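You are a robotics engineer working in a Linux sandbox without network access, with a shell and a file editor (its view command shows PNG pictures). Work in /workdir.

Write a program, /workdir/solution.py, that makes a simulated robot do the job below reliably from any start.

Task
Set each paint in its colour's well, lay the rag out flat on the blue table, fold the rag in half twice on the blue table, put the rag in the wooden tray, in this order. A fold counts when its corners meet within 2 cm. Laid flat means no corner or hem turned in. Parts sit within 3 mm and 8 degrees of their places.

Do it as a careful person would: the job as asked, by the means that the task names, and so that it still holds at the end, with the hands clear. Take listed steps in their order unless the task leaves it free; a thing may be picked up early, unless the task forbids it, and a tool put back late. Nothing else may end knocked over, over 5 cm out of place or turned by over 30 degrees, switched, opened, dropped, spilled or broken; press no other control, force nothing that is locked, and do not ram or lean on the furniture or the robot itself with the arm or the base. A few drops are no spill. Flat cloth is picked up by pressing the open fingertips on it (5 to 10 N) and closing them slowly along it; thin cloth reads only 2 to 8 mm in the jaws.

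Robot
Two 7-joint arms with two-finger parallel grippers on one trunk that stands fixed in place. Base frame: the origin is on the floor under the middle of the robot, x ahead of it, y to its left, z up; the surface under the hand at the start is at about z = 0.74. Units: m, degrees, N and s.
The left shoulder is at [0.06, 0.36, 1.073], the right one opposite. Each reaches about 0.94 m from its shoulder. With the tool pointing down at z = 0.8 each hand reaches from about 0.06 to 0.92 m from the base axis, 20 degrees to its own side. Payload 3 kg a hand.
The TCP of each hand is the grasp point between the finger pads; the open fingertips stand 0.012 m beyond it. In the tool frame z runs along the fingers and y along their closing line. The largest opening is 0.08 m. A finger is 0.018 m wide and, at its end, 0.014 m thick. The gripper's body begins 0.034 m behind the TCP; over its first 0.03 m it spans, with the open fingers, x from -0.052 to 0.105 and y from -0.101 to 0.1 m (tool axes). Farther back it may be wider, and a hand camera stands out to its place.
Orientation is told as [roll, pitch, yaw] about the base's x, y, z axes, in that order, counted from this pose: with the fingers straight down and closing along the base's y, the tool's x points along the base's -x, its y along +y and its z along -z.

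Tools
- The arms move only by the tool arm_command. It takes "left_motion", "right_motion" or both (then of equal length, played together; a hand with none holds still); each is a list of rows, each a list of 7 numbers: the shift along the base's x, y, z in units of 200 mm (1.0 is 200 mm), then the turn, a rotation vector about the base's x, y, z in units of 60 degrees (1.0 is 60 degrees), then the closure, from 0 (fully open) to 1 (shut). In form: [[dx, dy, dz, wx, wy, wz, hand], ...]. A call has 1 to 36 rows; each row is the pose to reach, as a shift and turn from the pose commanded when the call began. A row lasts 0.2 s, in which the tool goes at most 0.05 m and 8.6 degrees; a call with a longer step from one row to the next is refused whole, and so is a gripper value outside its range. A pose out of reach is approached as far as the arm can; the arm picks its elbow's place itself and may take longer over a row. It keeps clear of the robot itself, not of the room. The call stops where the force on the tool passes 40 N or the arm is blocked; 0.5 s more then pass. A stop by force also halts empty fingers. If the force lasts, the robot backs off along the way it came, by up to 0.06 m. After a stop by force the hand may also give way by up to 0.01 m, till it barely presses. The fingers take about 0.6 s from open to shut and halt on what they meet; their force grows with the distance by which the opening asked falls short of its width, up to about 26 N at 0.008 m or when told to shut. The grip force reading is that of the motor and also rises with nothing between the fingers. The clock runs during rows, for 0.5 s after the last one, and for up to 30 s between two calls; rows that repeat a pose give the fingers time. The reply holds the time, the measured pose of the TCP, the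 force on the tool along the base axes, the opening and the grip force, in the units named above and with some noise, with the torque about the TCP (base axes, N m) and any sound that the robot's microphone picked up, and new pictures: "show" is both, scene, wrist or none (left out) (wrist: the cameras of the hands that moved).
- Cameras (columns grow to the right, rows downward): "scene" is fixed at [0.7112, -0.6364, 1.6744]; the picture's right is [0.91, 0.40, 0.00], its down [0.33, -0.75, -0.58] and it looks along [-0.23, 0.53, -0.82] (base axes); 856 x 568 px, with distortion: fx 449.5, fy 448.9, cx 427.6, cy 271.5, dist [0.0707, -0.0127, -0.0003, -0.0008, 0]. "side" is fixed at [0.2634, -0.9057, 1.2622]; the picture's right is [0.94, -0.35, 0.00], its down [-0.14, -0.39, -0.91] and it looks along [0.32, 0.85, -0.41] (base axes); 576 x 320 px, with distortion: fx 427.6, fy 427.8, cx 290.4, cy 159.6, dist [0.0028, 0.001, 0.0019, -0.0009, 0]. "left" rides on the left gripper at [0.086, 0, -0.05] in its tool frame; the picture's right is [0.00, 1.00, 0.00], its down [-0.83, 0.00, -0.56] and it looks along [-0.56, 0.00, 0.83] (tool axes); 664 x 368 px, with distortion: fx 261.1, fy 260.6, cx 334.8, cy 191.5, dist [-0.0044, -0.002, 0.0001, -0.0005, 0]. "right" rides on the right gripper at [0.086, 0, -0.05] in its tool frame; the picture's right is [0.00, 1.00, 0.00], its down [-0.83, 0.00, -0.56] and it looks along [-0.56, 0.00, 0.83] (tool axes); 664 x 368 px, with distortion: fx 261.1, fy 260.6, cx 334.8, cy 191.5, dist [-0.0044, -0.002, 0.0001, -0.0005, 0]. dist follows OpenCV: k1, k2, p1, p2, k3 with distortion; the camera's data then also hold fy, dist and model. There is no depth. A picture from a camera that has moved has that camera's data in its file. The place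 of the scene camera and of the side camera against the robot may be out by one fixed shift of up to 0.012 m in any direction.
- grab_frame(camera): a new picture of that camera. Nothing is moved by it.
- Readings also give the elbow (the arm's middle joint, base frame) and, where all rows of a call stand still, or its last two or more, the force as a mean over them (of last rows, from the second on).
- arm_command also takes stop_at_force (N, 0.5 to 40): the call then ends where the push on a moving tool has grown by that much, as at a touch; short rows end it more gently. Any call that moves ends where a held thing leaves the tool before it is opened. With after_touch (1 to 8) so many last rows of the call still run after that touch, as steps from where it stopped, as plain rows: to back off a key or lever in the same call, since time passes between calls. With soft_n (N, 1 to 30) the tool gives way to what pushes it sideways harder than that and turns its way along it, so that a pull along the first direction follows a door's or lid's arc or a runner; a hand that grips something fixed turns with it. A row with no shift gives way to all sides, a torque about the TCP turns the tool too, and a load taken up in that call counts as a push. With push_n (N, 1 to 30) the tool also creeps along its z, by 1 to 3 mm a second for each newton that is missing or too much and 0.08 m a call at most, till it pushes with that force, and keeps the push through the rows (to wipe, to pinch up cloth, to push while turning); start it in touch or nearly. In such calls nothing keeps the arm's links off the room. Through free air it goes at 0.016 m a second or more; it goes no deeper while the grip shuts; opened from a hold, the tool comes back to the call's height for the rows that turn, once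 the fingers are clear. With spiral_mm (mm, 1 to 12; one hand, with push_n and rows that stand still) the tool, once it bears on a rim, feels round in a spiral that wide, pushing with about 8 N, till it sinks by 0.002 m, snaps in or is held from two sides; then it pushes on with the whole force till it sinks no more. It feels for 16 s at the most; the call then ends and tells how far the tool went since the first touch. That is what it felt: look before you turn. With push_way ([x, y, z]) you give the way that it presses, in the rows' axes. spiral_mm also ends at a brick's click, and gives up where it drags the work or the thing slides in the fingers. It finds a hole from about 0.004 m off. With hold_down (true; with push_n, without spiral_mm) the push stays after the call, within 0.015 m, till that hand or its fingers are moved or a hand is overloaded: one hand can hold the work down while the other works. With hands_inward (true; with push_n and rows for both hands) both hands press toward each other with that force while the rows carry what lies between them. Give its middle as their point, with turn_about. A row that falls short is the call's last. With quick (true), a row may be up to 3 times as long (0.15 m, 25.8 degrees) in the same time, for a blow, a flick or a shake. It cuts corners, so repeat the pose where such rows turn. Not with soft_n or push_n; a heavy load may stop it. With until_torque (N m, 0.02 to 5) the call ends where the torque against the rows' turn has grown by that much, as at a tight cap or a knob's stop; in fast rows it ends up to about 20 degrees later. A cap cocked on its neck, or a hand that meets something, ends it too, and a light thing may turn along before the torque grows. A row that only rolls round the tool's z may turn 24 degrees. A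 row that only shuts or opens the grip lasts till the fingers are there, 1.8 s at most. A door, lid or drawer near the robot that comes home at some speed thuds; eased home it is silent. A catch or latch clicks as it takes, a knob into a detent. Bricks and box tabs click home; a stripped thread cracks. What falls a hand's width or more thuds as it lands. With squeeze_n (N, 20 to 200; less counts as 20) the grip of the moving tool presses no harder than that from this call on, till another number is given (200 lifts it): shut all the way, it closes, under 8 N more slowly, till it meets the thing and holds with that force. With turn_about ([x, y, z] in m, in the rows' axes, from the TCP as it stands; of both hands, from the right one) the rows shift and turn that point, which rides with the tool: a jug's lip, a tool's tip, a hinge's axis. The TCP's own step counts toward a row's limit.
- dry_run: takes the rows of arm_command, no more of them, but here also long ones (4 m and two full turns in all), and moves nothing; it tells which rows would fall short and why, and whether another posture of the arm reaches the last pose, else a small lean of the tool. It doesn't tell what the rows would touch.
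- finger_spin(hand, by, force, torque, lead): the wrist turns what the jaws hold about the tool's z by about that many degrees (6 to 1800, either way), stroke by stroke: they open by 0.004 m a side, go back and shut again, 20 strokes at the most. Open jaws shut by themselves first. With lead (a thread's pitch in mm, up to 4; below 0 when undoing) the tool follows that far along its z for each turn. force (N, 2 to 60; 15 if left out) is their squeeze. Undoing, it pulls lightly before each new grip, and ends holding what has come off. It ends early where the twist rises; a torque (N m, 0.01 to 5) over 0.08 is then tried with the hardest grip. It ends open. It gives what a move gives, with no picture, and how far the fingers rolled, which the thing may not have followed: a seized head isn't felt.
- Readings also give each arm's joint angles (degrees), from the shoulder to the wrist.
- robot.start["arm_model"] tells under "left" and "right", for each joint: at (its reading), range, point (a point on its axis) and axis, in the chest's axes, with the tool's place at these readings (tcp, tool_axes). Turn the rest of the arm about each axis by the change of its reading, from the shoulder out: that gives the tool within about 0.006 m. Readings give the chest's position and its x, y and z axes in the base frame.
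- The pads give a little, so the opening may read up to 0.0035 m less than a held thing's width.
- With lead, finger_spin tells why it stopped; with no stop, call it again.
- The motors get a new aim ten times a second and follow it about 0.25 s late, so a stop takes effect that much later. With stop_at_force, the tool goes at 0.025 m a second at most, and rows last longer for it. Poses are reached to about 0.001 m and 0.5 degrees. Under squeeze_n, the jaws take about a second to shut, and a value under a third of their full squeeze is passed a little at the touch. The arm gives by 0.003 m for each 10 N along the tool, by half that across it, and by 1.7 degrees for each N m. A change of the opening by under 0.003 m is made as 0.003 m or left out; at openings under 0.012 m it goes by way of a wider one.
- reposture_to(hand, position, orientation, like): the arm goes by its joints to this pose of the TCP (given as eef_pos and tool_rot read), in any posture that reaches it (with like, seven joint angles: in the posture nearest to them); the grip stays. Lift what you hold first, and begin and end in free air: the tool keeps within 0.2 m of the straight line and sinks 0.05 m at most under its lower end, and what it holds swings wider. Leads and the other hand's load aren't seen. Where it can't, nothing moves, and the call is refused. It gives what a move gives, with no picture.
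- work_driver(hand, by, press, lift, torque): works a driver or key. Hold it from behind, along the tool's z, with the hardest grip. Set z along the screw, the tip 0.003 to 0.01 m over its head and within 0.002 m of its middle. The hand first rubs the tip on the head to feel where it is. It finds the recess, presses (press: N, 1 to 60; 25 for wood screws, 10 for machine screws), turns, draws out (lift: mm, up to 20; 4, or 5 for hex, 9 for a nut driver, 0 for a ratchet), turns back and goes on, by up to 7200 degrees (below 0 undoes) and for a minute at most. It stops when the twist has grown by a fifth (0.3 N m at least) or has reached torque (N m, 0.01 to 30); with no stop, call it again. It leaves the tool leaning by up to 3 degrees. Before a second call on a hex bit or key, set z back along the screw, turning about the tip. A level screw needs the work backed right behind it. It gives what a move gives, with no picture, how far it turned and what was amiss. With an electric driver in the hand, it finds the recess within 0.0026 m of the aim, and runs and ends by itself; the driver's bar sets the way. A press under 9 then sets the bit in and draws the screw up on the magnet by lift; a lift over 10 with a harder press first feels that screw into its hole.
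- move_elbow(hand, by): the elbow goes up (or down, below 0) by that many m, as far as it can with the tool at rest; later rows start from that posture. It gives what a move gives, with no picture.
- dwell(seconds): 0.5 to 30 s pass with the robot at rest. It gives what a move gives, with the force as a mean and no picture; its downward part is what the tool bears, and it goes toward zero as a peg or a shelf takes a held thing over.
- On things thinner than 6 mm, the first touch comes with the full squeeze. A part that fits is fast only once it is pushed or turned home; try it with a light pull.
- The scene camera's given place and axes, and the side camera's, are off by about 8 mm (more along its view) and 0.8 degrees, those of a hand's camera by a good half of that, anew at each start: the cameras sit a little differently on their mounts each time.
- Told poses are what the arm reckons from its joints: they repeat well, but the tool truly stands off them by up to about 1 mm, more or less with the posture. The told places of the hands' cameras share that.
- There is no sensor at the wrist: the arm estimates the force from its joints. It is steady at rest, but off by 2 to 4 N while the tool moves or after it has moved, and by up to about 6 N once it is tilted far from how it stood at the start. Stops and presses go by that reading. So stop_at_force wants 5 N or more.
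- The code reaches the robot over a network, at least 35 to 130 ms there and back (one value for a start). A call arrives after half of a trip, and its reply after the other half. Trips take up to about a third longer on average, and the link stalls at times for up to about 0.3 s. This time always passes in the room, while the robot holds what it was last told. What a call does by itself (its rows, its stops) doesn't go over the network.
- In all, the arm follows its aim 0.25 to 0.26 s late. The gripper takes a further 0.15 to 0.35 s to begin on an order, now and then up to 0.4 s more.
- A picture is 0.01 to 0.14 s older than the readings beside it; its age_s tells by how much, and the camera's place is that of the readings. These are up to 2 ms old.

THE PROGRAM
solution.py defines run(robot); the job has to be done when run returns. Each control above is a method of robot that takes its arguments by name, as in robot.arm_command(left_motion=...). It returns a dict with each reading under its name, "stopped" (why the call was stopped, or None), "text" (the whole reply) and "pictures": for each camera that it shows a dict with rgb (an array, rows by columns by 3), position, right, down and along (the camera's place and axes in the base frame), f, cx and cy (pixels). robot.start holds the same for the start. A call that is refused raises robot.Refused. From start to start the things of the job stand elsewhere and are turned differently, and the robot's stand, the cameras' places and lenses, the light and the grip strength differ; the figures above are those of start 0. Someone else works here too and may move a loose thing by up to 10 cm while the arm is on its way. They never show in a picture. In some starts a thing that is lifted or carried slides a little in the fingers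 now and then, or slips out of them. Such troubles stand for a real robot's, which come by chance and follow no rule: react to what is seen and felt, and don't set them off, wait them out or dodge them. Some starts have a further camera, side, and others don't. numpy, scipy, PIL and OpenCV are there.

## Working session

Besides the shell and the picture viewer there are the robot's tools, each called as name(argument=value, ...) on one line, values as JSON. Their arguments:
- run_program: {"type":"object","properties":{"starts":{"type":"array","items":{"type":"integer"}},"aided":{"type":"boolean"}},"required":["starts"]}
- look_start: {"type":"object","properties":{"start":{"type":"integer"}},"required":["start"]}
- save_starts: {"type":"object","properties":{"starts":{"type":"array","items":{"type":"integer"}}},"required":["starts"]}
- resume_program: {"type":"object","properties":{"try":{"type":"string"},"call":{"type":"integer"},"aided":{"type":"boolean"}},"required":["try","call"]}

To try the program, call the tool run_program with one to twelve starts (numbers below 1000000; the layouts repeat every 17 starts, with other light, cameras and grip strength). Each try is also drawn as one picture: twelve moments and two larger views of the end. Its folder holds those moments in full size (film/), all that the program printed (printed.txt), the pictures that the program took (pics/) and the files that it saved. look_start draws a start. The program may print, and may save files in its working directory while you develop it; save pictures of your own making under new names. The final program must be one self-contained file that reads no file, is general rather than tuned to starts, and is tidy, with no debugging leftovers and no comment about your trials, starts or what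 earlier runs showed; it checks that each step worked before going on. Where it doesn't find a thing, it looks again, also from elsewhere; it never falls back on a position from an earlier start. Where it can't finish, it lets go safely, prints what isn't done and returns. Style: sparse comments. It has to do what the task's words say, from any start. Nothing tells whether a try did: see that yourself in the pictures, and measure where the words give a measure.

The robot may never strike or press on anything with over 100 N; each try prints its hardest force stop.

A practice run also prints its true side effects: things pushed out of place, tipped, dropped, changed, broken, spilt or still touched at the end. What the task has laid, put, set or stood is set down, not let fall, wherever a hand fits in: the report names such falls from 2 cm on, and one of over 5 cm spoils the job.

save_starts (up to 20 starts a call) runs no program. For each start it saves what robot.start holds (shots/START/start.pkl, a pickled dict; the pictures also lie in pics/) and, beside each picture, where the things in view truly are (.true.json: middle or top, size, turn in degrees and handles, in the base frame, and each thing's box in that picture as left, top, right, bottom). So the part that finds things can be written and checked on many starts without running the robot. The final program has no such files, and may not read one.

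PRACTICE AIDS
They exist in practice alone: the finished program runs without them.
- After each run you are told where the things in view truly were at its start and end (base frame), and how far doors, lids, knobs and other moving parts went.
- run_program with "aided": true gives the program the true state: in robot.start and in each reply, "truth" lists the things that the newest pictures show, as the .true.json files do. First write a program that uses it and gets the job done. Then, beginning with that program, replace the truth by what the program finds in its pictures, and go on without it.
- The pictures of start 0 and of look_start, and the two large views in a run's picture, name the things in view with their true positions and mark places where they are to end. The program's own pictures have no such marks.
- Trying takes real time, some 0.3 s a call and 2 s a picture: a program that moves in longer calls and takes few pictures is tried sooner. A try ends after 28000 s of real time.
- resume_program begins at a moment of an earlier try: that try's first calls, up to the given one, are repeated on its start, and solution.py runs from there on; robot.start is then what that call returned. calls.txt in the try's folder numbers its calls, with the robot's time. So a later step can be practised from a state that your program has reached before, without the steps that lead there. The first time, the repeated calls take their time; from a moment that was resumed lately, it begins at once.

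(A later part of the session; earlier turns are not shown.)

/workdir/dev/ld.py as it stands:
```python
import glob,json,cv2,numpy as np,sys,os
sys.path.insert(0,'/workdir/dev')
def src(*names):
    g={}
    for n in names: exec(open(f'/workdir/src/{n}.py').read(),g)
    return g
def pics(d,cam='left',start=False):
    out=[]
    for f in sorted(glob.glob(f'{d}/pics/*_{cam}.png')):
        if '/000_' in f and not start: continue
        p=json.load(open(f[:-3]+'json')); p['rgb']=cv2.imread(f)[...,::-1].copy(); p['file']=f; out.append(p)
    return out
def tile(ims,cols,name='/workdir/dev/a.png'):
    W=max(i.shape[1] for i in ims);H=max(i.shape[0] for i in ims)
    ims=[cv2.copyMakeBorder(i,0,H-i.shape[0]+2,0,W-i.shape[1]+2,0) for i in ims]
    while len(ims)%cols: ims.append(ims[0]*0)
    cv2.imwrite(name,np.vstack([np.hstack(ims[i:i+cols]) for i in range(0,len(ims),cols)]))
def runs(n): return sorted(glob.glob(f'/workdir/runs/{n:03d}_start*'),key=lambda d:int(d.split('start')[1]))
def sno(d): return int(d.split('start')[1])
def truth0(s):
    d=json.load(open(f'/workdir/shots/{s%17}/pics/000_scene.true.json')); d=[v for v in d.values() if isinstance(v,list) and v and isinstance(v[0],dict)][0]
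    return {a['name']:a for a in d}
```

```bash
cd /workdir && cat src/see.py src/patch.py src/table.py src/paints.py
```

```text
class View:
    """A picture with its camera's geometry; error is the camera's shift and turn on its mount."""

    def __init__(self, picture, error=np.zeros(6)):
        self.picture = picture
        self.rgb = np.asarray(picture['rgb'])
        told = np.array([picture['right'], picture['down'], picture['along']], float).T
        told = Rotation.from_matrix(told).as_matrix()
        self.origin = np.array(picture['position'], float) + told @ error[:3]
        self.axes = told @ Rotation.from_rotvec(error[3:]).as_matrix()
        self.focal = np.array([picture['f'], picture.get('fy', picture['f'])])
        self.centre = np.array([picture['cx'], picture['cy']])
        self.dist = np.array(picture.get('dist', np.zeros(5)), float)
        self.clear = np.ones(self.rgb.shape[:2], np.uint8)

    def distort(self, q):
        k1, k2, p1, p2, k3 = self.dist[:5]
        x, y = q[..., 0], q[..., 1]
        r = np.minimum(x * x + y * y, 4.0)
        return np.stack([x * k + 2 * p1 * x * y + p2 * (r + 2 * x * x),
                         y * k + p1 * (r + 2 * y * y) + 2 * p2 * x * y], -1)

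    def pixel(self, points):
        c = (points - self.origin) @ self.axes
        return self.distort(c[..., :2] / np.maximum(c[..., 2:], 1e-4)) * self.focal + self.centre

    def hide(self, points):
        cv2.fillConvexPoly(self.clear, cv2.convexHull(np.round(self.pixel(points)).astype(np.int32)), 0)

    def ray(self, pixels):
        seen = (np.asarray(pixels, float) - self.centre) / self.focal
        q = seen
        for _ in range(6):
            q = q + seen - self.distort(q)
        return np.concatenate([q, np.ones_like(q[..., :1])], -1) @ self.axes.T

    def ground(self, pixels, z):
        ray = self.ray(pixels)
        return (self.origin + ray * (z - self.origin[2]) / np.minimum(ray[..., 2:], -1e-3))[..., :2]

    def plan(self, grid, z, image=None):
        """The picture as seen from above on a level grid, and where the grid is in view."""
        pixels = self.pixel(np.concatenate([grid, np.full_like(grid[..., :1], z)], -1))
        inside = np.all((pixels >= 0) & (pixels <= np.array(self.rgb.shape[1::-1]) - 1), -1)
        pixels = np.clip(pixels, -10, 5000).astype(np.float32)
        return cv2.remap(self.rgb if image is None else image, pixels, None, cv2.INTER_LINEAR), inside


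def make_grid(centre, half, cell, angle=0.0):
    """Points of a square grid; rows run along the angle and columns to its left."""
    a, b = (np.arange(-h, h + cell / 2, cell) for h in np.broadcast_to(half, 2))
    return centre + a[:, None, None] * way(angle) + b[None, :, None] * way(angle + 90)


def hue_saturation(rgb):
    hsv = cv2.cvtColor(np.asarray(rgb, np.float32) / 255, cv2.COLOR_RGB2HSV)
    return hsv[..., 0], hsv[..., 1], hsv[..., 2]


COLOURS = {'red': (357, 14, 0.42), 'yellow': (47, 13, 0.45), 'green': (130, 38, 0.25),
           'blue': (231, 14, 0.45), 'purple': (274, 25, 0.33)}
PAN_TOP = 0.7585
PATCH = {'pan': (PAN_TOP, 0.0405, 0.0245), 'swatch': (0.7445, 0.0275, 0.0145)}


def rectangle(points, cell):
    """Middle, bearing, length, width and fullness of a region given by its grid points."""
    spread, axes = np.linalg.eigh(np.cov(points.T))
    width, length = np.sqrt(12 * np.maximum(spread, 1e-12))
    return points.mean(0), bearing(axes[:, 1]), length, width, len(points) * cell ** 2 / (length * width)


def measure_patch(view, share, pixel, z):
    cell = 0.0003
    grid = make_grid(view.ground(pixel, z), 0.036, cell)
    plan, inside = view.plan(grid, z, share)
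    labels = cv2.connectedComponents(((plan > 0.5) & inside).astype(np.uint8))[1]
    region = labels == labels[len(labels) // 2, len(labels) // 2]
    if not labels[region][0] or region.sum() < 200:
        return None
    return rectangle(grid[region], cell)


def find_patches(view, slack=0.0):
    """The paints and the palette's swatches that are wholly in view: {(kind, colour): (middle, bearing, ...)}."""
    rgb = view.rgb.astype(np.float32)
    chroma = rgb - rgb.mean(-1, keepdims=True)
    hue, saturation, value = hue_saturation(cv2.GaussianBlur(rgb, (0, 0), 0.8))
    found, misfit = {}, {}
    for colour, (middle, reach, least) in COLOURS.items():
        mask = (np.abs(wrap(hue - middle)) < reach) & (saturation > least) & (value > 0.12)
        count, labels, stats, centres = cv2.connectedComponentsWithStats(mask.astype(np.uint8))
        for i in range(1, count):
            x, y, w, h, area = stats[i]
            if area < 25 or min(x, y, rgb.shape[1] - x - w, rgb.shape[0] - y - h) < 2 or area < 0.35 * w * h:
                continue
            tint = np.median(chroma[labels == i], 0)
            share = chroma @ (tint / (tint @ tint))
            share /= np.maximum(cv2.dilate(cv2.medianBlur(share, 3), np.ones((7, 7), np.uint8)), 0.4)
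            share *= cv2.dilate((labels == i).astype(np.uint8), np.ones((5, 5), np.uint8))
            for kind, (z, length, width) in PATCH.items():
                shape = measure_patch(view, share, centres[i], z)
                if shape is None:
                    continue
                off = max(abs(shape[2] - length) - slack * length, abs(shape[3] - width) - slack * width)
                if off < 0.002 and shape[4] > 0.95 and off < misfit.get((kind, colour), 1):
                    found[kind, colour], misfit[kind, colour] = shape, off
    return found


def calibrate(views):
    """The error of a hand camera's mount that makes its views agree on the patches, and what is left."""
    sights = [{k: v.pixel(at(f[0], PATCH[k[0]][0])) for k, f in find_patches(v, 0.15).items()} for v in views]
    keys = [k for k in itertools.product(PATCH, COLOURS) if sum(k in s for s in sights) > 1]

    def misses(error):
        righted = [View(v.picture, error) for v in views]
        out = []
        for k in keys:
            places = np.array([v.ground(s[k], PATCH[k[0]][0]) for v, s in zip(righted, sights) if k in s])
            out += list((places - places.mean(0)).ravel() / 0.0003)
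        return np.r_[out, error / np.repeat([0.008, 0.012], 3)]
    fit = least_squares(misses, np.zeros(6), x_scale=0.005, loss='soft_l1')
    return fit.x, 0.0003 * np.percentile(np.abs(fit.fun), 90) if len(fit.fun) > 30 else np.inf


RAG_SIZE = 0.32
RAG_Z = 0.742
TRAY_SIZE = 0.24
RIM_Z = 0.77
CELL = 0.001


def disc(size):
    return cv2.getStructuringElement(cv2.MORPH_ELLIPSE, (size, size))


def opened(mask, size):
    return cv2.morphologyEx(mask.astype(np.uint8), cv2.MORPH_OPEN, disc(size)) > 0


def grown(mask, size):
    return cv2.dilate(mask.astype(np.uint8), disc(size)) > 0


def main_part(mask, marks=None):
    """The connected part of a mask that holds the most marks."""
    labels = cv2.connectedComponents(mask.astype(np.uint8), connectivity=4)[1]
    votes = np.bincount(labels[mask if marks is None else mask & marks], minlength=1)
    return mask & (labels == votes.argmax()) & (votes.max() > 150)


def large_parts(mask, area):
    _, labels, stats, _ = cv2.connectedComponentsWithStats(mask.astype(np.uint8))
    return mask & (stats[:, cv2.CC_STAT_AREA] * CELL ** 2 > area)[labels]


def extreme(points, toward):
    """The tip of a corner; blur has taken a little off it."""
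    reach = points @ way(toward)
    return points[reach > reach.max() - 0.0007].mean(0) + 0.001 * way(toward)


class Outline:
    """The border of a region on the table."""

    def __init__(self, points):
        self.points = points
        moments = cv2.moments(points.astype(np.float32) * 1000)
        self.area = moments['m00'] * 1e-6
        self.middle = np.array([moments['m10'], moments['m01']]) / moments['m00'] / 1000

    def corner(self, toward):
        return extreme(self.points, toward)

    def corners(self, angle=0.0):
        """Near left, near right, far right and far left, looking along a bearing."""
        return np.array([self.corner(angle + turn) for turn in (135, -135, -45, 45)])

    def heading(self, near):
        """The bearing of the sides, the one nearest to a given one."""
        return near + wrap(cv2.minAreaRect(self.points.astype(np.float32))[2] - near, 90)

    def size(self, angle):
        return np.ptp(self.points @ frame(angle).T, axis=0)

    def dent(self, span=12):
        """The depth and place of the border's sharpest dent, and the border's bearing there."""
        before, after = np.roll(self.points, span, 0), np.roll(self.points, -span, 0)
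        normals = (after - before) @ frame(90) / np.linalg.norm(after - before, axis=1, keepdims=True).clip(CELL)
        depths = ((self.points - before) * normals).sum(1) * np.sign(((self.middle - before) * normals).sum(1))
        i = depths.argmax()
        return depths[i], self.points[i], bearing(after[i] - before[i])


class Plan:
    """A picture as seen from above, with its colours taken against the blue of the table."""

    def __init__(self, view, z):
        hue, saturation, _ = hue_saturation(view.rgb)
        bluish = view.rgb[(np.abs(hue - 212) < 22) & (saturation > 0.08) & (view.clear > 0)]
        self.grid = make_grid(view.ground(view.centre, z), (0.4, 0.55), CELL)
        rgb, inside = view.plan(self.grid, z, view.rgb.astype(np.float32))
        self.seen = inside & (view.plan(self.grid, z, view.clear * 255)[0] > 250)
        red, green, self.blue = np.moveaxis(rgb / (np.median(bluish, 0) if len(bluish) else 255), -1, 0)
        coolness, greenness = self.blue / (red + 1e-3), green / (red + 1e-3)
        warm = (coolness < 0.8) | (rgb[..., 0] > 248)
        self.table = large_parts(opened(self.seen & ~warm & (coolness > 0.88) & (self.blue > 0.3), 5), 0.008)
        top = np.zeros(self.seen.shape, np.uint8)
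        if self.table.any():
            cv2.fillConvexPoly(top, cv2.convexHull(cv2.findNonZero(self.table.astype(np.uint8))), 1)
        things = self.seen & warm & (top > 0) & (red > 0.5)
        self.wood = opened(things & (coolness < 0.52) & (greenness > 0.56), 9)
        self.stripes = things & (greenness > 1.45 * coolness) & (greenness < 0.5) & (red > 0.8)
        self.pale = things & (red > 0.75)

    def outline(self, mask):
        """None unless the region is wholly in view."""
        if not mask.any() or (grown(mask, 7) & ~self.seen).any():
            return None
        border = max(cv2.findContours(mask.astype(np.uint8), cv2.RETR_EXTERNAL, cv2.CHAIN_APPROX_NONE)[0], key=len)
        return Outline(self.grid[border[:, 0, 1], border[:, 0, 0]])

    def rag(self, others=()):
        """Where the striped cloth lies, apart from wood and from the outlines of other things."""
        cloth = (self.pale & ~grown(self.wood, 3)).astype(np.uint8)
        for points in others:
            cv2.fillConvexPoly(cloth, np.round((points - self.grid[0, 0]) / CELL).astype(np.int32)[:, ::-1].copy(), 0)
        return (cloth > 0) & grown(main_part(large_parts(opened(cloth, 9), 0.004), self.stripes), 7)

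    def tray(self):
        """The tray's middle and the bearing of a side."""
        points = self.grid[main_part(grown(self.wood, 15)) & self.wood]
        if len(points) < 4000:
            return None
        middle, size, angle = cv2.minAreaRect(points.astype(np.float32))
        return (np.array(middle), angle) if np.abs(np.array(size) - TRAY_SIZE).max() < 0.016 else None

    def table_limit(self, axis):
        """The least x or y of the table top, if that edge is in view."""
        table, seen, blue = (np.moveaxis(a, axis, 0) for a in (self.table, self.seen, self.blue))
        lines = np.flatnonzero(table.any(0))
        first = table[:, lines].argmax(0)
        good = (first > 12) & (first < len(table) - 12) & seen[first - 12, lines]
        if good.sum() < 100:
            return None
        row = int(np.percentile(first[good], 30))
        lines = lines[good & (np.abs(first - row) < 6)]
        rise = np.maximum(np.diff(np.median(blue[row - 8:row + 9, lines], 1)), 0) ** 2
        return self.grid[0, 0, axis] + CELL * (row - 7.5 + (rise @ np.arange(16) / rise.sum() if rise.any() else 7.5))


WELL_OFFSET = 0.0386
PAN_LENGTH = 0.044
PAN_GRIP_Z = 0.7642
PAN_CARRY_Z = 0.787
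SEARCH_SPOTS = np.array([[0.57, 0.45], [0.70, 0.60], [0.45, 0.35], [0.70, 0.20], [0.45, 0.70], [0.57, 0.0]])


def easy_yaw(hand, spot, angle):
    """Of the two yaws along a line, the one that leaves the wrist more room."""
    return free_yaw(hand, spot) + wrap(angle - free_yaw(hand, spot), 180)


class Palette:
    """The row of swatches; the wells lie to the left of its bearing."""

    def __init__(self, view, patches):
        spots = np.array([patches['swatch', c][0] for c in COLOURS])
        self.middle, self.angle = rectangle(spots, 1)[:2]
        white = [view.plan(make_grid(self.middle + side * 0.04 * way(self.angle + 90), (0.1, 0.024), 0.002, self.angle),
                           TABLE_Z)[0].min(-1).mean() for side in (1, -1)]
        self.angle += 180 * (white[1] > white[0])
        self.along = dict(zip(COLOURS, (spots - self.middle) @ way(self.angle)))

    def swatch(self, colour):
        return self.middle + self.along[colour] * way(self.angle)

    def well(self, colour):
        return self.swatch(colour) + WELL_OFFSET * way(self.angle + 90)

    def border(self):
        return self.middle + [(0.116, 0.073), (0.116, -0.019), (-0.116, -0.019), (-0.116, 0.073)] @ frame(self.angle)

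    def update(self, patches):
        """Keeps a known place unless most swatches are in view or it has clearly moved."""
        seen = [c for c in COLOURS if ('swatch', c) in patches]
        if not seen:
            return False
        spots = np.array([patches['swatch', c][0] for c in seen])
        if len(seen) < 4 and min(np.linalg.norm(s - self.swatch(c)) for s, c in zip(spots, seen)) < 0.003:
            return True
        along = np.array([self.along[c] for c in seen])
        if len(seen) > 1:
            self.angle = bearing((along - along.mean()) @ spots)
        else:
            self.angle += wrap(patches['swatch', seen[0]][1] - self.angle, 180)
        self.middle = spots.mean(0) - along.mean() * way(self.angle)
        return True


class Painter:
    """Sets the paints in their wells with the left hand."""

    def __init__(self, rig):
        self.rig = rig
        self.palette = None
        self.pans, self.sources = {}, {}

    def note(self, view):
        patches = find_patches(view, 0.05)
        self.pans.update({c: patches['pan', c] for c in COLOURS if ('pan', c) in patches})
        if self.palette:
            self.palette.update(patches)
        return patches

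    def calibrate(self):
        rig = self.rig
        for spot in SEARCH_SPOTS:
            view = rig.look('left', spot, 0.45, 0, 8)
            patches = find_patches(view, 0.15)
            if len(patches) < 2:
                continue
            middle = np.mean([p[0] for p in patches.values()], 0)
            views = [view, rig.look('left', middle, 0.28, 60)]
            patches.update(find_patches(views[-1], 0.15))
            groups = [[p[0] for k, p in patches.items() if k[0] == kind] for kind in PATCH]
            if not all(groups):
                continue
            pans, swatches = (np.mean(g, 0) for g in groups)
            views += [rig.look('left', *where) for where in (
                (swatches, 0.17, 0), (pans, 0.13, 0, 34), ((pans + swatches) / 2, 0.26, -90))]
            error, left = calibrate(views)
            log('calib', error, left)
            if left > 0.0012:
                continue
            rig.camera_error['left'] = error
            for view in (View(v.picture, error) for v in views[1:]):
                patches = self.note(view)
                if all(('swatch', c) in patches for c in COLOURS):
                    self.palette = Palette(view, patches)
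            if self.palette:
                return
        raise Trouble("the paints and the palette weren't found")

    def search(self, key, spot):
        """Looks for a patch, first round where it was last seen."""
        views = [(spot, 0.28, 0, 10), (self.palette.middle, 0.28, -90), (spot, 0.3, -70)]
        for where in views + [(s, 0.4, 0) for s in SEARCH_SPOTS]:
            if key in self.note(self.rig.look('left', *where)):
                return
        raise Trouble(f"the {key[1]} {key[0]} wasn't found")

    def find_well(self, colour):
        for _ in range(4):
            spot = self.palette.middle
            patches = self.note(self.rig.look('left', spot, 0.18, easy_yaw('left', spot, self.palette.angle + 90)))
            if sum(kind == 'swatch' for kind, _ in patches) < 3:
                self.search(('swatch', colour), spot)
            elif np.linalg.norm(self.palette.middle - spot) < 0.02:
                return

    def plan(self, colour):
        """Yaws at the paint and at its well, and the least pitch with which the hand gets to both."""
        (spot, angle), well = self.pans[colour][:2], self.palette.well(colour)
        options = []
        for take, put in itertools.product((angle + 90, angle - 90), (self.palette.angle, self.palette.angle + 180)):
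            ends = ((spot, take), (well, put))
            margin = min(yaw_margin('left', p, yaw) for p, yaw in ends)
            for pitch in range(-14, 30, 2):
                if all(stretch('left', at(p, PAN_GRIP_Z - 0.004), facing(yaw, pitch)) < FULL_STRETCH for p, yaw in ends):
                    options.append((20 * abs(pitch) + 0.2 * abs(wrap(take - put)) - min(margin, 90) + 900 * (margin < 8),
                                    take, put, pitch))
        if not options:
            raise Trouble(f'the {colour} paint or its well is out of reach')
        return min(options)[1:]

    def take(self, colour):
        """Returns the yaw and pitch for the well once the paint is in the hand."""
        rig, key = self.rig, ('pan', colour)
        for leeway in np.linspace(0.005, 0.013, 5):
            aim = self.pans[colour][0]
            if key not in self.note(rig.look('left', aim, 0.17, self.plan(colour)[0], opening=0.062)):
                self.search(key, aim)
                continue
            spot, (take, put, pitch) = self.pans[colour][0], self.plan(colour)
            if np.linalg.norm(spot - aim) > 0.03:
                continue
            rig.travel('left', at(spot, 0.79), facing(take, pitch), over=0.79)
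            again = find_patches(rig.view('left'), 0.15).get(key)
            log('pan', colour, self.pans[colour], again, take, put, pitch)
            if again and np.linalg.norm(again[0] - spot) < leeway:
                break
        else:
            return None
        if rig.move(left=(at(spot, PAN_GRIP_Z + abs(pitch) * 0.00015), facing(take, pitch), None), stop_at_force=8):
            rig.grip(['left'], 0.047)
            rig.grip(['left'], 0.03, rest=2, squeeze_n=26)
            if abs(rig.gap('left') - PAN_LENGTH) < 0.004:
                return put, pitch
        self.let_go()
        return None

    def let_go(self):
        self.rig.grip(['left'], 0.056, rest=1)
        self.rig.move(left=(at(self.rig.place('left'), 0.8), None, None))

    def set_back(self, colour):
        """Stands the held paint level on the place that it was first taken from."""
        rig, (point, axes, seen) = self.rig, self.sources[colour]
        rig.move(left=[(at(rig.place('left'), PAN_CARRY_Z), None, None), (at(point, PAN_CARRY_Z), axes, None)], step=0.025)
        if rig.gap('left') > 0.036:
            rig.move(left=(point - [0, 0, 0.005], None, None), stop_at_force=6)
            self.pans[colour] = seen
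        self.let_go()

    def put(self, colour, yaw, pitch):
        """Carries the paint low, so that it has no way to fall, and presses it home."""
        rig, palette = self.rig, self.palette
        source = rig.place('left')
        self.sources.setdefault(colour, (source, rig.axes('left'), self.pans[colour]))
        rig.move(left=(at(source, PAN_CARRY_Z), None, None), step=0.015)
        for _ in range(4):
            aim = palette.well(colour)
            yaw += wrap(palette.angle - yaw, 180)
            axes = facing(yaw, pitch)
            if rig.gap('left') > 0.036:
                rig.move(left=(at(aim, PAN_CARRY_Z), axes, None), step=0.03, rest=1)
            if rig.gap('left') < 0.036:
                self.pans[colour] = ((source[:2] + rig.place('left')[:2]) / 2, yaw + 90)
                return self.let_go()
            patches = find_patches(rig.view('left'))
            swatches = [np.linalg.norm(p[0] - palette.swatch(c)) for (kind, c), p in patches.items() if kind == 'swatch']
            log('over', np.round(swatches, 4))
            if swatches and min(swatches) < 0.003:
                break
            if not palette.update(patches):
                return self.set_back(colour)
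        rig.move(left=(at(aim, source[2] - 0.001), axes, None), stop_at_force=6)
        log('touch', rig.place('left')[2] - source[2], rig.place('left')[:2] - aim)
        for feel in ({}, {'spiral_mm': 2}):
            if rig.place('left')[2] > source[2] + 0.0025 and rig.gap('left') > 0.036:
                rig.grip(['left'], None, rest=4, push_n=9, push_way=[0, 0, -1], **feel)
            log('seat', rig.place('left')[2] - source[2], rig.place('left')[:2] - aim)
        self.let_go()

    def unset(self):
        """The colours that don't sit down in their wells, as views from several sides tell."""
        palette, sights, seated = self.palette, {c: [] for c in COLOURS}, {}
        self.find_well('red')
        middle = palette.middle + 0.025 * way(palette.angle + 90)
        for side, forward, turn in ((0.075, 0, 90), (-0.075, 0, 90), (0, 30, 90), (0, 25, 0), (0, -15, 90)):
            yaw = easy_yaw('left', middle, palette.angle + turn)
            view = self.rig.look('left', middle + side * way(yaw + 90), 0.19, yaw, forward)
            for (kind, c), (spot, angle, *_) in self.note(view).items():
                if kind == 'pan' and c not in seated:
                    sights[c].append(np.r_[spot, (view.origin[:2] - spot) / (view.origin[2] - PAN_TOP)])
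                    spots, slopes = np.hsplit(np.array(sights[c]) - np.mean(sights[c], 0), 2)
                    if (slopes ** 2).sum() > 0.12:
                        rise = -(spots * slopes).sum() / (slopes ** 2).sum()
                        off = np.mean(sights[c], 0) @ np.r_[np.eye(2), rise * np.eye(2)] - palette.well(c)
                        log('check', c, np.round(off * 1000, 1), round(rise * 1000, 1), round(wrap(angle - palette.angle - 90, 180), 1))
                        seated[c] = (np.linalg.norm(off) < 0.0025 and rise < 0.002
                                     and abs(wrap(angle - palette.angle - 90, 180)) < 5)
            if len(seated) == len(COLOURS):
                break
        return [c for c in COLOURS if not seated.get(c)]

    def set_all(self):
        self.calibrate()
        todo = list(COLOURS)
        for _ in range(5):
            for colour in todo:
                self.find_well(colour)
                if colour not in self.pans:
                    self.search(('pan', colour), self.palette.middle)
                hold = self.take(colour)
                # A paint that was dropped or missed its well may lean, and would go on leaning in the jaws.
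                if hold and colour in self.sources:
                    self.set_back(colour)
                    self.find_well(colour)
                    hold = self.take(colour)
                if hold:
                    self.put(colour, *hold)
            todo = self.unset()
            if not todo:
                return
        raise Trouble('not in their wells: ' + ', '.join(todo))
```

```bash
cd /workdir && cat dev/spy.py dev/hook.py dev/r5.py dev/r6.py; ls runs | tail -30
```

```text
import os as _os, time as _time, json as _json
_LOG = open('log.txt', 'w')
def log(*a): print(*a, file=_LOG, flush=True)
np.set_printoptions(precision=4, suppress=True, linewidth=200)
_T0 = _time.time(); LIMIT = 3000
class Spy:
    def __init__(s, r):
        s.r = r; s.start = r.start; s.Refused = r.Refused; s.n = 0; s.truth = r.start.get('truth'); s.last = r.start
    def __getattr__(s, name):
        f = getattr(s.r, name)
        def call(**k):
            t0 = _time.time()
            if t0 - _T0 > LIMIT: raise SystemError('time')
            r = f(**k); s.n += name != 'dry_run'
            if r.get('truth'): s.truth = r['truth']
            if name == 'dry_run': return r
            if name == 'grab_frame':
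                log(f"#{s.n} pic {k['camera']}")
                if r.get('truth'): _json.dump(r['truth'], open(f'truth_{s.n}.json', 'w'))
                return r
            s.last = r
            hs = [h for h in ('left', 'right') if h + '_motion' in k or k.get('hand') == h]
            o = ' '.join(f'{a}={v}' for a, v in k.items() if not a.endswith('_motion'))
            log(f"#{s.n} t={r.get('time')} ({_time.time()-t0:.0f}s) {name if name!='arm_command' else len(k[hs[0]+'_motion'])} {o}")
            for h in hs: log(f"    {h[0]} {r[h+'_eef_pos']} {r[h+'_tool_rot']} F={r[h+'_contact_force']} gap={r[h+'_finger_gap']} gf={r[h+'_grasp_force']} q={[round(x) for x in r[h+'_joint angles']]}")
            if r.get('stopped'): log('    STOP', r['stopped'])
            for l in r['text'].split('\n'):
                if l and not l.startswith(('left_', 'right_', 'time', 'chest', 'stopped in', 'stops so far')) and 'joints allow' not in l: log('    TEXT', l)
            return r
        return call
    def thing(s, name): return [t for t in s.truth if t['name'] == name]
def variant(tag):
    for i in range(100):
        try: _os.mkdir(f'/tmp/var_{tag}_{i}'); return i
        except FileExistsError: pass

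START = int(_os.getcwd().split('start')[-1])
import sys as _sys
def I(a): return np.round(np.asarray(a, float) * 1000).astype(int)
def UV(spy, name, o=(0, 0), fresh=False):
    if not spy.truth: return
    if fresh: spy.grab_frame(camera='scene')
    t = spy.thing('rag')
    if not t or 'own_corners' not in t[0]: return
    t = t[0]; c = np.array(t['own_corners']); d = c[:, :2] - o; D = lambda i, j: int(1000 * np.linalg.norm(c[i] - c[j]))
    log('UV', name, 'u', I(d[:, 0]), 'v', I(d[:, 1]), 'z', I(c[:, 2] - 0.74), 'max', max(D(i, j) for i in range(4) for j in range(4)), 'top', round(t['top_z'] * 1000 - 740), 'open', t['lies_open'])
    return c
def _wrap(cls, name, after):
    f = getattr(cls, name)
    def g(s, *a, **k):
        who = _sys._getframe(1).f_code.co_name; log('>>', name, 'from', who); r = f(s, *a, **k); after(s, r, who); return r
    setattr(cls, name, g)
_view = Rig.view
def _v(s, h): s.last_view = _view(s, h); return s.last_view
Rig.view = _v
_N = {}
def _tag(who): _N[who] = _N.get(who, 0) + 1; return f'{who}{_N[who]}'
def _shot(view, name, middle, z, points=None):
    g = make_grid(middle, 0.21, 0.001); im = view.plan(g, z)[0][..., ::-1].copy()
    if points is not None: cv2.polylines(im, [np.round((points - g[0, 0]) / 0.001).astype(np.int32)[:, ::-1].copy()], True, (0, 255, 0))
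    cv2.imwrite(f't_{name}.png', im[::-1, ::-1])
def _look(s, rag, who):
    n = _tag(who); _shot(s.rig.last_view, n, rag.middle, RAG_Z, rag.points); c = rag.corners(); a = rag.heading(0)
    log('SEE', n, 'u', I(c[:, 0] - s.edge), 'v', I(c[:, 1]), 'size', I(rag.size(a)), 'angle', round(a, 1), 'area', round(rag.area / 0.1024, 3)); UV(s.rig.robot, n, (s.edge, 0))
_wrap(Folder, 'look', _look)
def _scoop(s, r, who):
    n = _tag('shut_' + who); log('N', n, r, s.rig.gap('left'), s.rig.gap('right')); UV(s.rig.robot, n, (s.edge, 0), True)
_wrap(Folder, 'scoop', _scoop)
for _n in ('first_fold', 'second_fold', 'lay_flat', 'take_square', 'lay_in_tray', 'turn_over'): _wrap(Folder, _n, lambda s, r, who, n=_n: log('N', n, r))
def _tray(s, r, who):
    n = _tag('tray'); _shot(s.rig.last_view, n, s.tray.middle, 0.748); log('N in_tray', r, s.rag and I(s.rag.size(s.rag.heading(0)))); UV(s.rig.robot, n, s.tray.middle)
_wrap(Folder, 'in_tray', _tray)
def _find(s, r, who):
    t = s.rig.robot.truth and s.rig.robot.thing('wooden tray')
    log('TRAY', I(s.middle), round(s.angle), t and (I(s.middle - t[0]['centre'][:2]), round(wrap(s.angle - t[0]['yaw'], 90), 1)))
_wrap(Tray, 'find', _find)
_follow = Folder.follow
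def _f(s, poses, **k):
    r = _follow(s, poses, **k); who = _sys._getframe(1).f_code.co_name
    if PICS and k.get('rest') and who == 'scoop':
        n = _tag(who)
        for h in poses[0]: cv2.imwrite(f'v_{n}_{h[0]}.png', _view(s.rig, h).rgb[..., ::-1])
    return r
Folder.follow = _f; PICS = True

_run = run
def go(robot, paints=True):
    if not paints: Painter.set_all = Painter.calibrate
    spy = Spy(robot)
    try: _run(spy)
    except Exception:
        import traceback; log('TROUBLE', traceback.format_exc())
    log('N time', spy.last['time'], spy.n, round(_time.time() - _T0))
def resumed(robot, run):
    import re
    L = open(f'/workdir/runs/{run:03d}_start{START}/log.txt').read().split('\n'); spy = Spy(robot); rig = Rig(spy); f = Folder(rig)
    rig.opening = {h: rig.gap(h) for h in HANDS}
    rig.camera_error['left'] = np.array(re.search(r'\[(.*?)\]', [l for l in L if l.startswith('calib')][-1])[1].split(), float)
    f.edge, f.lane, f.end = np.array(next(l for l in L if l.startswith('N table')).split()[2::2], float) / 1000
    f.palette = object.__new__(Palette); f.palette.middle = np.array([0.6, 0.7]); f.palette.angle = 0
    return spy, rig, f

def run(robot): go(robot, START % 17 != 6)

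ROLL = 2
def close(rig, f, n):
    v = rig.look('left', f.rag.corner(45) + [0, -0.02], 0.11, -90, 25); c = v.pixel(at(f.rag.corner(45) + [0, -0.02], 0.745)).astype(int)
    cv2.imwrite(f'c_{n}.png', cv2.resize(v.rgb[max(c[1] - 90, 0):c[1] + 90, c[0] - 110:c[0] + 110, ::-1], None, fx=2, fy=2))
def run(robot):
    spy, rig, f = resumed(robot, 61)
    f.look([0.53, 0.02]); close(rig, f, 0); f.iron(); close(rig, f, 1)
063_start226
063_start228
063_start229
063_start40
063_start74
063_start91
064_start221
064_start230
064_start231
064_start232
064_start233
064_start234
064_start239
064_start240
064_start278
064_start295
064_start40
064_start74
065_start234
065_start235
065_start236
065_start237
065_start241
065_start242
065_start295
065_start312
065_start329
065_start346
065_start40
065_start74
```

```bash
cd /workdir/runs/065_start237 && ls; grep -E '^(>>|SEE|UV|N |TROUBLE|TRAY)' log.txt | cut -c1-190 | head -120
```

```text
calls.txt
film
film.png
log.txt
pics
printed.txt
solution.py
t_draw_near1.png
t_draw_on_table1.png
t_draw_on_table2.png
t_draw_on_table3.png
t_lay_flat1.png
t_lay_flat10.png
t_lay_flat11.png
t_lay_flat12.png
t_lay_flat13.png
t_lay_flat14.png
t_lay_flat15.png
t_lay_flat16.png
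t_lay_flat17.png
t_lay_flat18.png
t_lay_flat2.png
t_lay_flat3.png
t_lay_flat4.png
t_lay_flat5.png
t_lay_flat6.png
t_lay_flat7.png
t_lay_flat8.png
t_lay_flat9.png
truth_102.json
truth_104.json
truth_106.json
truth_109.json
truth_11.json
truth_111.json
truth_114.json
truth_122.json
truth_125.json
truth_127.json
truth_13.json
truth_133.json
truth_149.json
truth_15.json
truth_161.json
truth_17.json
truth_173.json
truth_185.json
truth_197.json
truth_209.json
truth_221.json
truth_23.json
truth_237.json
truth_249.json
truth_261.json
truth_273.json
truth_28.json
truth_285.json
truth_297.json
truth_3.json
truth_30.json
truth_309.json
truth_32.json
truth_321.json
truth_333.json
truth_345.json
truth_357.json
truth_369.json
truth_38.json
truth_381.json
truth_389.json
truth_397.json
truth_43.json
truth_45.json
truth_47.json
truth_5.json
truth_53.json
truth_58.json
truth_60.json
truth_62.json
truth_64.json
truth_66.json
truth_68.json
truth_7.json
truth_74.json
truth_80.json
truth_82.json
truth_84.json
truth_9.json
truth_90.json
truth_95.json
truth_97.json
truth_99.json
>> find from __init__
TRAY [589  40] -67 (array([-1,  6]), -0.3)
N table 395 lane 24 end -456
>> find from slide
TRAY [589  39] -67 (array([-1,  5]), -0.3)
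>> find from slide
TRAY [ 601 -310] -90 (array([-1,  5]), 0.0)
>> lay_flat from fold_and_stow
>> look from draw_on_table
SEE draw_on_table1 u [139 133 403 447] v [ 135  -98 -215   92] size [322 330] angle -7.3 area 0.815
UV draw_on_table1 u [138 130 400 446] v [ 135  -96 -218   90] z [1 5 1 1] max 439 top 33 open 0.84
>> look from draw_near
SEE draw_near1 u [137 133 416 387] v [ 134  -99 -199  108] size [292 338] angle -1.3 area 0.746
UV draw_near1 u [136 130 414 386] v [ 135  -96 -199  109] z [1 5 1 1] max 434 top 30 open 0.78
>> look from draw_on_table
SEE draw_on_table2 u [ 90  88 397 390] v [ 200 -115 -132  167] size [330 321] angle -3.3 area 0.938
UV draw_on_table2 u [ 89  87 397 371] v [ 200 -114 -130  150] z [ 1  5  2 12] max 451 top 12 open 0.98
>> look from lay_flat
SEE lay_flat1 u [ 40  40 355 350] v [ 189 -131 -140  154] size [336 322] angle -3.3 area 0.959
UV lay_flat1 u [ 39  39 353 327] v [ 189 -129 -139  144] z [ 1  5  1 13] max 454 top 13 open 1.0
>> look from lay_flat
SEE lay_flat2 u [ 45  31 344 359] v [ 180 -137 -137  151] size [327 318] angle -1.1 area 0.932
UV lay_flat2 u [ 44  29 343 329] v [ 180 -137 -137  146] z [1 4 1 8] max 435 top 8 open 0.96
>> look from lay_flat
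SEE lay_flat3 u [ 42  31 348 358] v [ 182 -136 -140  150] size [325 324] angle -2.0 area 0.953
UV lay_flat3 u [ 42  30 347 329] v [ 183 -136 -140  146] z [1 4 1 8] max 444 top 8 open 1.0
N dent 1
>> look from lay_flat
SEE lay_flat4 u [ 19  19 337 338] v [ 172 -147 -139  150] size [326 322] angle 0.0 area 0.956
UV lay_flat4 u [ 18  18 335 309] v [ 173 -146 -140  145] z [1 4 1 8] max 445 top 8 open 0.99
>> look from lay_flat
SEE lay_flat5 u [ 27  23 334 343] v [ 172 -144 -137  154] size [326 320] angle 0.7 area 0.934
UV lay_flat5 u [ 25  22 333 314] v [ 172 -143 -137  150] z [1 4 1 8] max 436 top 8 open 0.97
>> look from lay_flat
SEE lay_flat6 u [ 24  24 338 343] v [ 176 -143 -138  153] size [325 322] angle 0.0 area 0.952
UV lay_flat6 u [ 23  22 337 314] v [ 175 -143 -140  149] z [1 4 1 7] max 444 top 8 open 0.99
N dent 1
>> look from draw_on_table
SEE draw_on_table3 u [ 90  90 398 395] v [ 188 -130 -128  179] size [321 323] angle 0.0 area 0.94
UV draw_on_table3 u [ 88  89 397 378] v [ 189 -129 -126  169] z [ 1  4  1 24] max 441 top 24 open 0.97
>> look from lay_flat
SEE lay_flat7 u [ 41  39 354 349] v [ 187 -131 -129  172] size [328 323] angle -0.2 area 0.959
UV lay_flat7 u [ 40  38 353 334] v [ 188 -131 -129  162] z [ 1  4  1 19] max 445 top 19 open 1.0
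>> look from lay_flat
SEE lay_flat8 u [ 50  45 350 366] v [ 188 -126 -121  168] size [325 318] angle 0.0 area 0.922
UV lay_flat8 u [ 50  43 349 339] v [ 189 -125 -121  166] z [ 1  4  1 12] max 430 top 12 open 0.96
>> look from lay_flat
SEE lay_flat9 u [ 47  45 361 366] v [ 192 -126 -125  167] size [325 323] angle -0.4 area 0.955
UV lay_flat9 u [ 46  43 359 338] v [ 193 -125 -125  165] z [ 1  4  1 11] max 446 top 11 open 1.0
N dent 1
>> look from lay_flat
SEE lay_flat10 u [ 19  18 334 340] v [ 187 -131 -128  162] size [329 321] angle -0.2 area 0.958
UV lay_flat10 u [ 18  17 333 312] v [ 188 -131 -129  160] z [ 1  4  1 11] max 446 top 11 open 0.99
>> look from lay_flat
SEE lay_flat11 u [ 30  25 331 346] v [ 188 -127 -121  169] size [327 316] angle 0.8 area 0.921
UV lay_flat11 u [ 28  24 330 318] v [ 188 -127 -121  166] z [ 1  4  1 13] max 432 top 13 open 0.96
>> look from lay_flat
SEE lay_flat12 u [ 25  25 338 344] v [ 191 -127 -125  167] size [325 321] angle -0.2 area 0.949
UV lay_flat12 u [ 25  23 337 317] v [ 192 -126 -125  165] z [ 1  4  1 13] max 444 top 13 open 0.99
N dent 1
>> look from lay_flat
SEE lay_flat13 u [ 19  19 335 340] v [ 186 -132 -127  163] size [328 321] angle 0.0 area 0.954
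UV lay_flat13 u [ 19  18 333 311] v [ 187 -132 -127  160] z [ 1  4  1 12] max 444 top 12 open 0.98
>> look from lay_flat
SEE lay_flat14 u [ 29  26 333 346] v [ 188 -127 -120  169] size [326 317] angle 0.7 area 0.925
UV lay_flat14 u [ 28  25 333 318] v [ 189 -126 -121  166] z [ 1  4  1 12] max 434 top 12 open 0.97
>> look from lay_flat
SEE lay_flat15 u [ 26  25 340 347] v [ 192 -127 -125  167] size [327 322] angle -0.2 area 0.956
UV lay_flat15 u [ 25  25 338 317] v [ 193 -126 -125  165] z [ 1  4  1 12] max 446 top 12 open 1.0
N dent 2
>> look from lay_flat
SEE lay_flat16 u [ 18  20 335 340] v [ 187 -132 -127  164] size [329 321] angle 0.2 area 0.957
UV lay_flat16 u [ 17  19 334 311] v [ 187 -130 -126  161] z [ 1  4  1 11] max 445 top 11 open 0.99
>> look from lay_flat
SEE lay_flat17 u [ 32  29 338 348] v [ 191 -124 -117  172] size [325 318] angle 0.7 area 0.925
UV lay_flat17 u [ 31  28 336 319] v [ 192 -124 -117  169] z [ 1  4  1 11] max 434 top 11 open 0.96
>> look from lay_flat
SEE lay_flat18 u [ 30  29 343 349] v [ 195 -124 -120  171] size [326 321] angle 0.0 area 0.951
UV lay_flat18 u [ 28  28 341 319] v [ 195 -123 -121  168] z [ 1  4  1 11] max 444 top 11 open 0.98
N dent 1
TROUBLE the rag doesn't lie flat
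>> find from slide
TRAY [ 601 -311] -90 (array([-1,  4]), 0.4)
>> find from slide
TRAY [588  47] -67 (array([0, 6]), 0.1)
N time 676.5 398 1528
```

```bash
cd /workdir/runs/065_start237 && python -c "
import cv2, numpy as np
ims=[cv2.imread(f't_{n}.png') for n in ['draw_on_table1','draw_near1','draw_on_table2','lay_flat3','draw_on_table3','lay_flat9']]
a=np.vstack([np.hstack(ims[:3]),np.hstack(ims[3:])]); cv2.imwrite('/workdir/dev/a.png',a)"; grep -n -E 'lay_flat3|dent' log.txt | head -4;  awk 'NR>=1' log.txt | grep -n -B3 -A3 'SEE lay_flat3 ' | cut -c1-200; cat /workdir/dev/st.py /workdir/dev/f3.py
```

```text
428:SEE lay_flat3 u [ 42  31 348 358] v [ 182 -136 -140  150] size [325 324] angle -2.0 area 0.953
429:UV lay_flat3 u [ 42  30 347 329] v [ 183 -136 -140  146] z [1 4 1 8] max 444 top 8 open 1.0
430:N dent 1
536:N dent 1
425-#184 t=292.9 (5s) 14 
426-    l [0.6345, 0.0497, 1.1167] [-5.3, 26.3, -2.6] F=[-0.8, 1.2, 0.5] gap=0.0799 gf=0.1 q=[26, 38, -4, 54, 17, 110, 23]
427-#185 pic left
428:SEE lay_flat3 u [ 42  31 348 358] v [ 182 -136 -140  150] size [325 324] angle -2.0 area 0.953
429-UV lay_flat3 u [ 42  30 347 329] v [ 183 -136 -140  146] z [1 4 1 8] max 444 top 8 open 1.0
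430-N dent 1
431-#186 t=296.2 (4s) 12 
from ld import *
import re
def nums(l,k): return np.array(re.search(' '+k+r' \[(.*?)\]',l)[1].split(),float)
def P(l): return np.array([nums(l,'u'),nums(l,'v'),nums(l,'z')]).T
np.set_printoptions(precision=1,suppress=True,linewidth=200)
R={0:[],1:[]}
for r in sys.argv[1:]:
  for d in runs(int(r)):
    L=open(d+'/log.txt').read().split('\n'); g=lambda k:[l for l in L if l.startswith('UV '+k)]
    if not g('tray') or len(g('first_fold'))!=2 or (sno(d)%17==6 and int(r)<61) or (r,sno(d))==('59',212): continue
    A,B,C=P(g('first_fold')[-1]),P(g('second_fold')[-1]),P(g('tray')[-1]); C[:,:2]=C[:,:2]@np.array([[0,-1],[1,0]]).T*[1,1]
    R[sno(d)%17==6].append(np.r_[A[0]-A[3],A[1]-A[2],(B[:3]-B[3]).ravel(),(C[:3]-C[3]).ravel()])
for k,v in R.items():
    v=np.array(v); print('layout6' if k else 'others',len(v))
    if len(v):
      for n,a,b in (('F1 c0-c3 c1-c2',0,6),('F2',6,15),('T ',15,24)): print(n,v[:,a:b].mean(0),'sd',v[:,a:b].std(0))
      print('T-F2',(v[:,15:]-v[:,6:15]).mean(0),'sd',(v[:,15:]-v[:,6:15]).std(0))
      T=np.concatenate([v[:,15:].reshape(-1,3,3),np.zeros((len(v),1,3))],1); D=np.linalg.norm(T[:,:,None]-T[:,None],axis=-1); print('max',np.sort(D.max((1,2))))
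from ld import *
import re
facing=src('core')['facing']
def nums(l,k): return np.array(re.search(' '+k+r' \[(.*?)\]',l)[1].split(),float)
def P(l): return np.array([nums(l,'u'),nums(l,'v'),nums(l,'z')]).T
def H(L,i,h):
    l=next(l for l in L[i::-1] if l.startswith('    '+h+' [')); a=re.findall(r'\[(.*?)\]',l); p,r=[np.array(x.split(','),float) for x in a[:2]]
    ax=facing(r[2],r[1],r[0]); return (p+0.012*ax[:,2])*1000,float(re.search(r'gap=(\S+)',l)[1])*1000
f=lambda a:','.join('%3d'%round(x) for x in a)
F=sys.argv[1]; name={'1':'first_fold','2':'second_fold'}[F]; rows=[]
for r in sys.argv[2:]:
  for d in runs(int(r)):
    L=open(d+'/log.txt').read().split('\n')
    try:
        i=next(i for i,l in enumerate(L) if l.startswith('UV shut_'+name) and 'True' in L[i-2]+L[i-1])
        j=next(j for j in range(i,len(L)) if L[j].startswith('N far')); k=next(k for k in range(j,len(L)) if L[k].startswith('UV '+name))
    except StopIteration: continue
    if 'turn_over False' in ''.join(L[i:k]): continue
    edge=float(next(l for l in L if l.startswith('N table')).split()[2]); low=int([l for l in L[:i] if l.startswith('N low')][-1].split()[2])
    A=P([l for l in L[:i] if l.startswith('UV '+name)][-1]); B=P(L[i]); C=P(L[k]); fe=np.array(re.findall(r'-?\d+',L[j]),float)
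    t,g=H(L,i,'r'); gl=H(L,i,'l')[1]; e=H(L,j+3,'r')[0]; t-=[edge,0,740]; e-=[edge,0,740]
    o=np.argsort(A[:,0]); near=o[:2]; far=o[2:]
    if F=='1': near=near[np.argsort(A[near,1])]; far=far[np.argsort(A[far,1])]
    else: near=[1,2]; far=[3,0]
    print(r,'%3d'%sno(d),'low',low,'oh',int(fe[-1]),'true',f(-A[near,0]),'gap %.1f %.1f'%(g,gl),'tip',f(t[[0,2]]),'held x',f(B[near,0]-t[0]),'z',f(B[near,2]-t[2]),'| far seen-true',f([fe[-3 if F=='2' else -4]-C[far[0],0]]),'shift',f(B[far,0]-A[far,0]),f(C[far,0]-A[far,0]),'| land-tip',f(C[near,0]-e[0]),'d',f(C[near,0]-C[far[0] if F=='2' else far,0]),'dy',f(C[near,1]-C[far[0] if F=='2' else far,1]))
```

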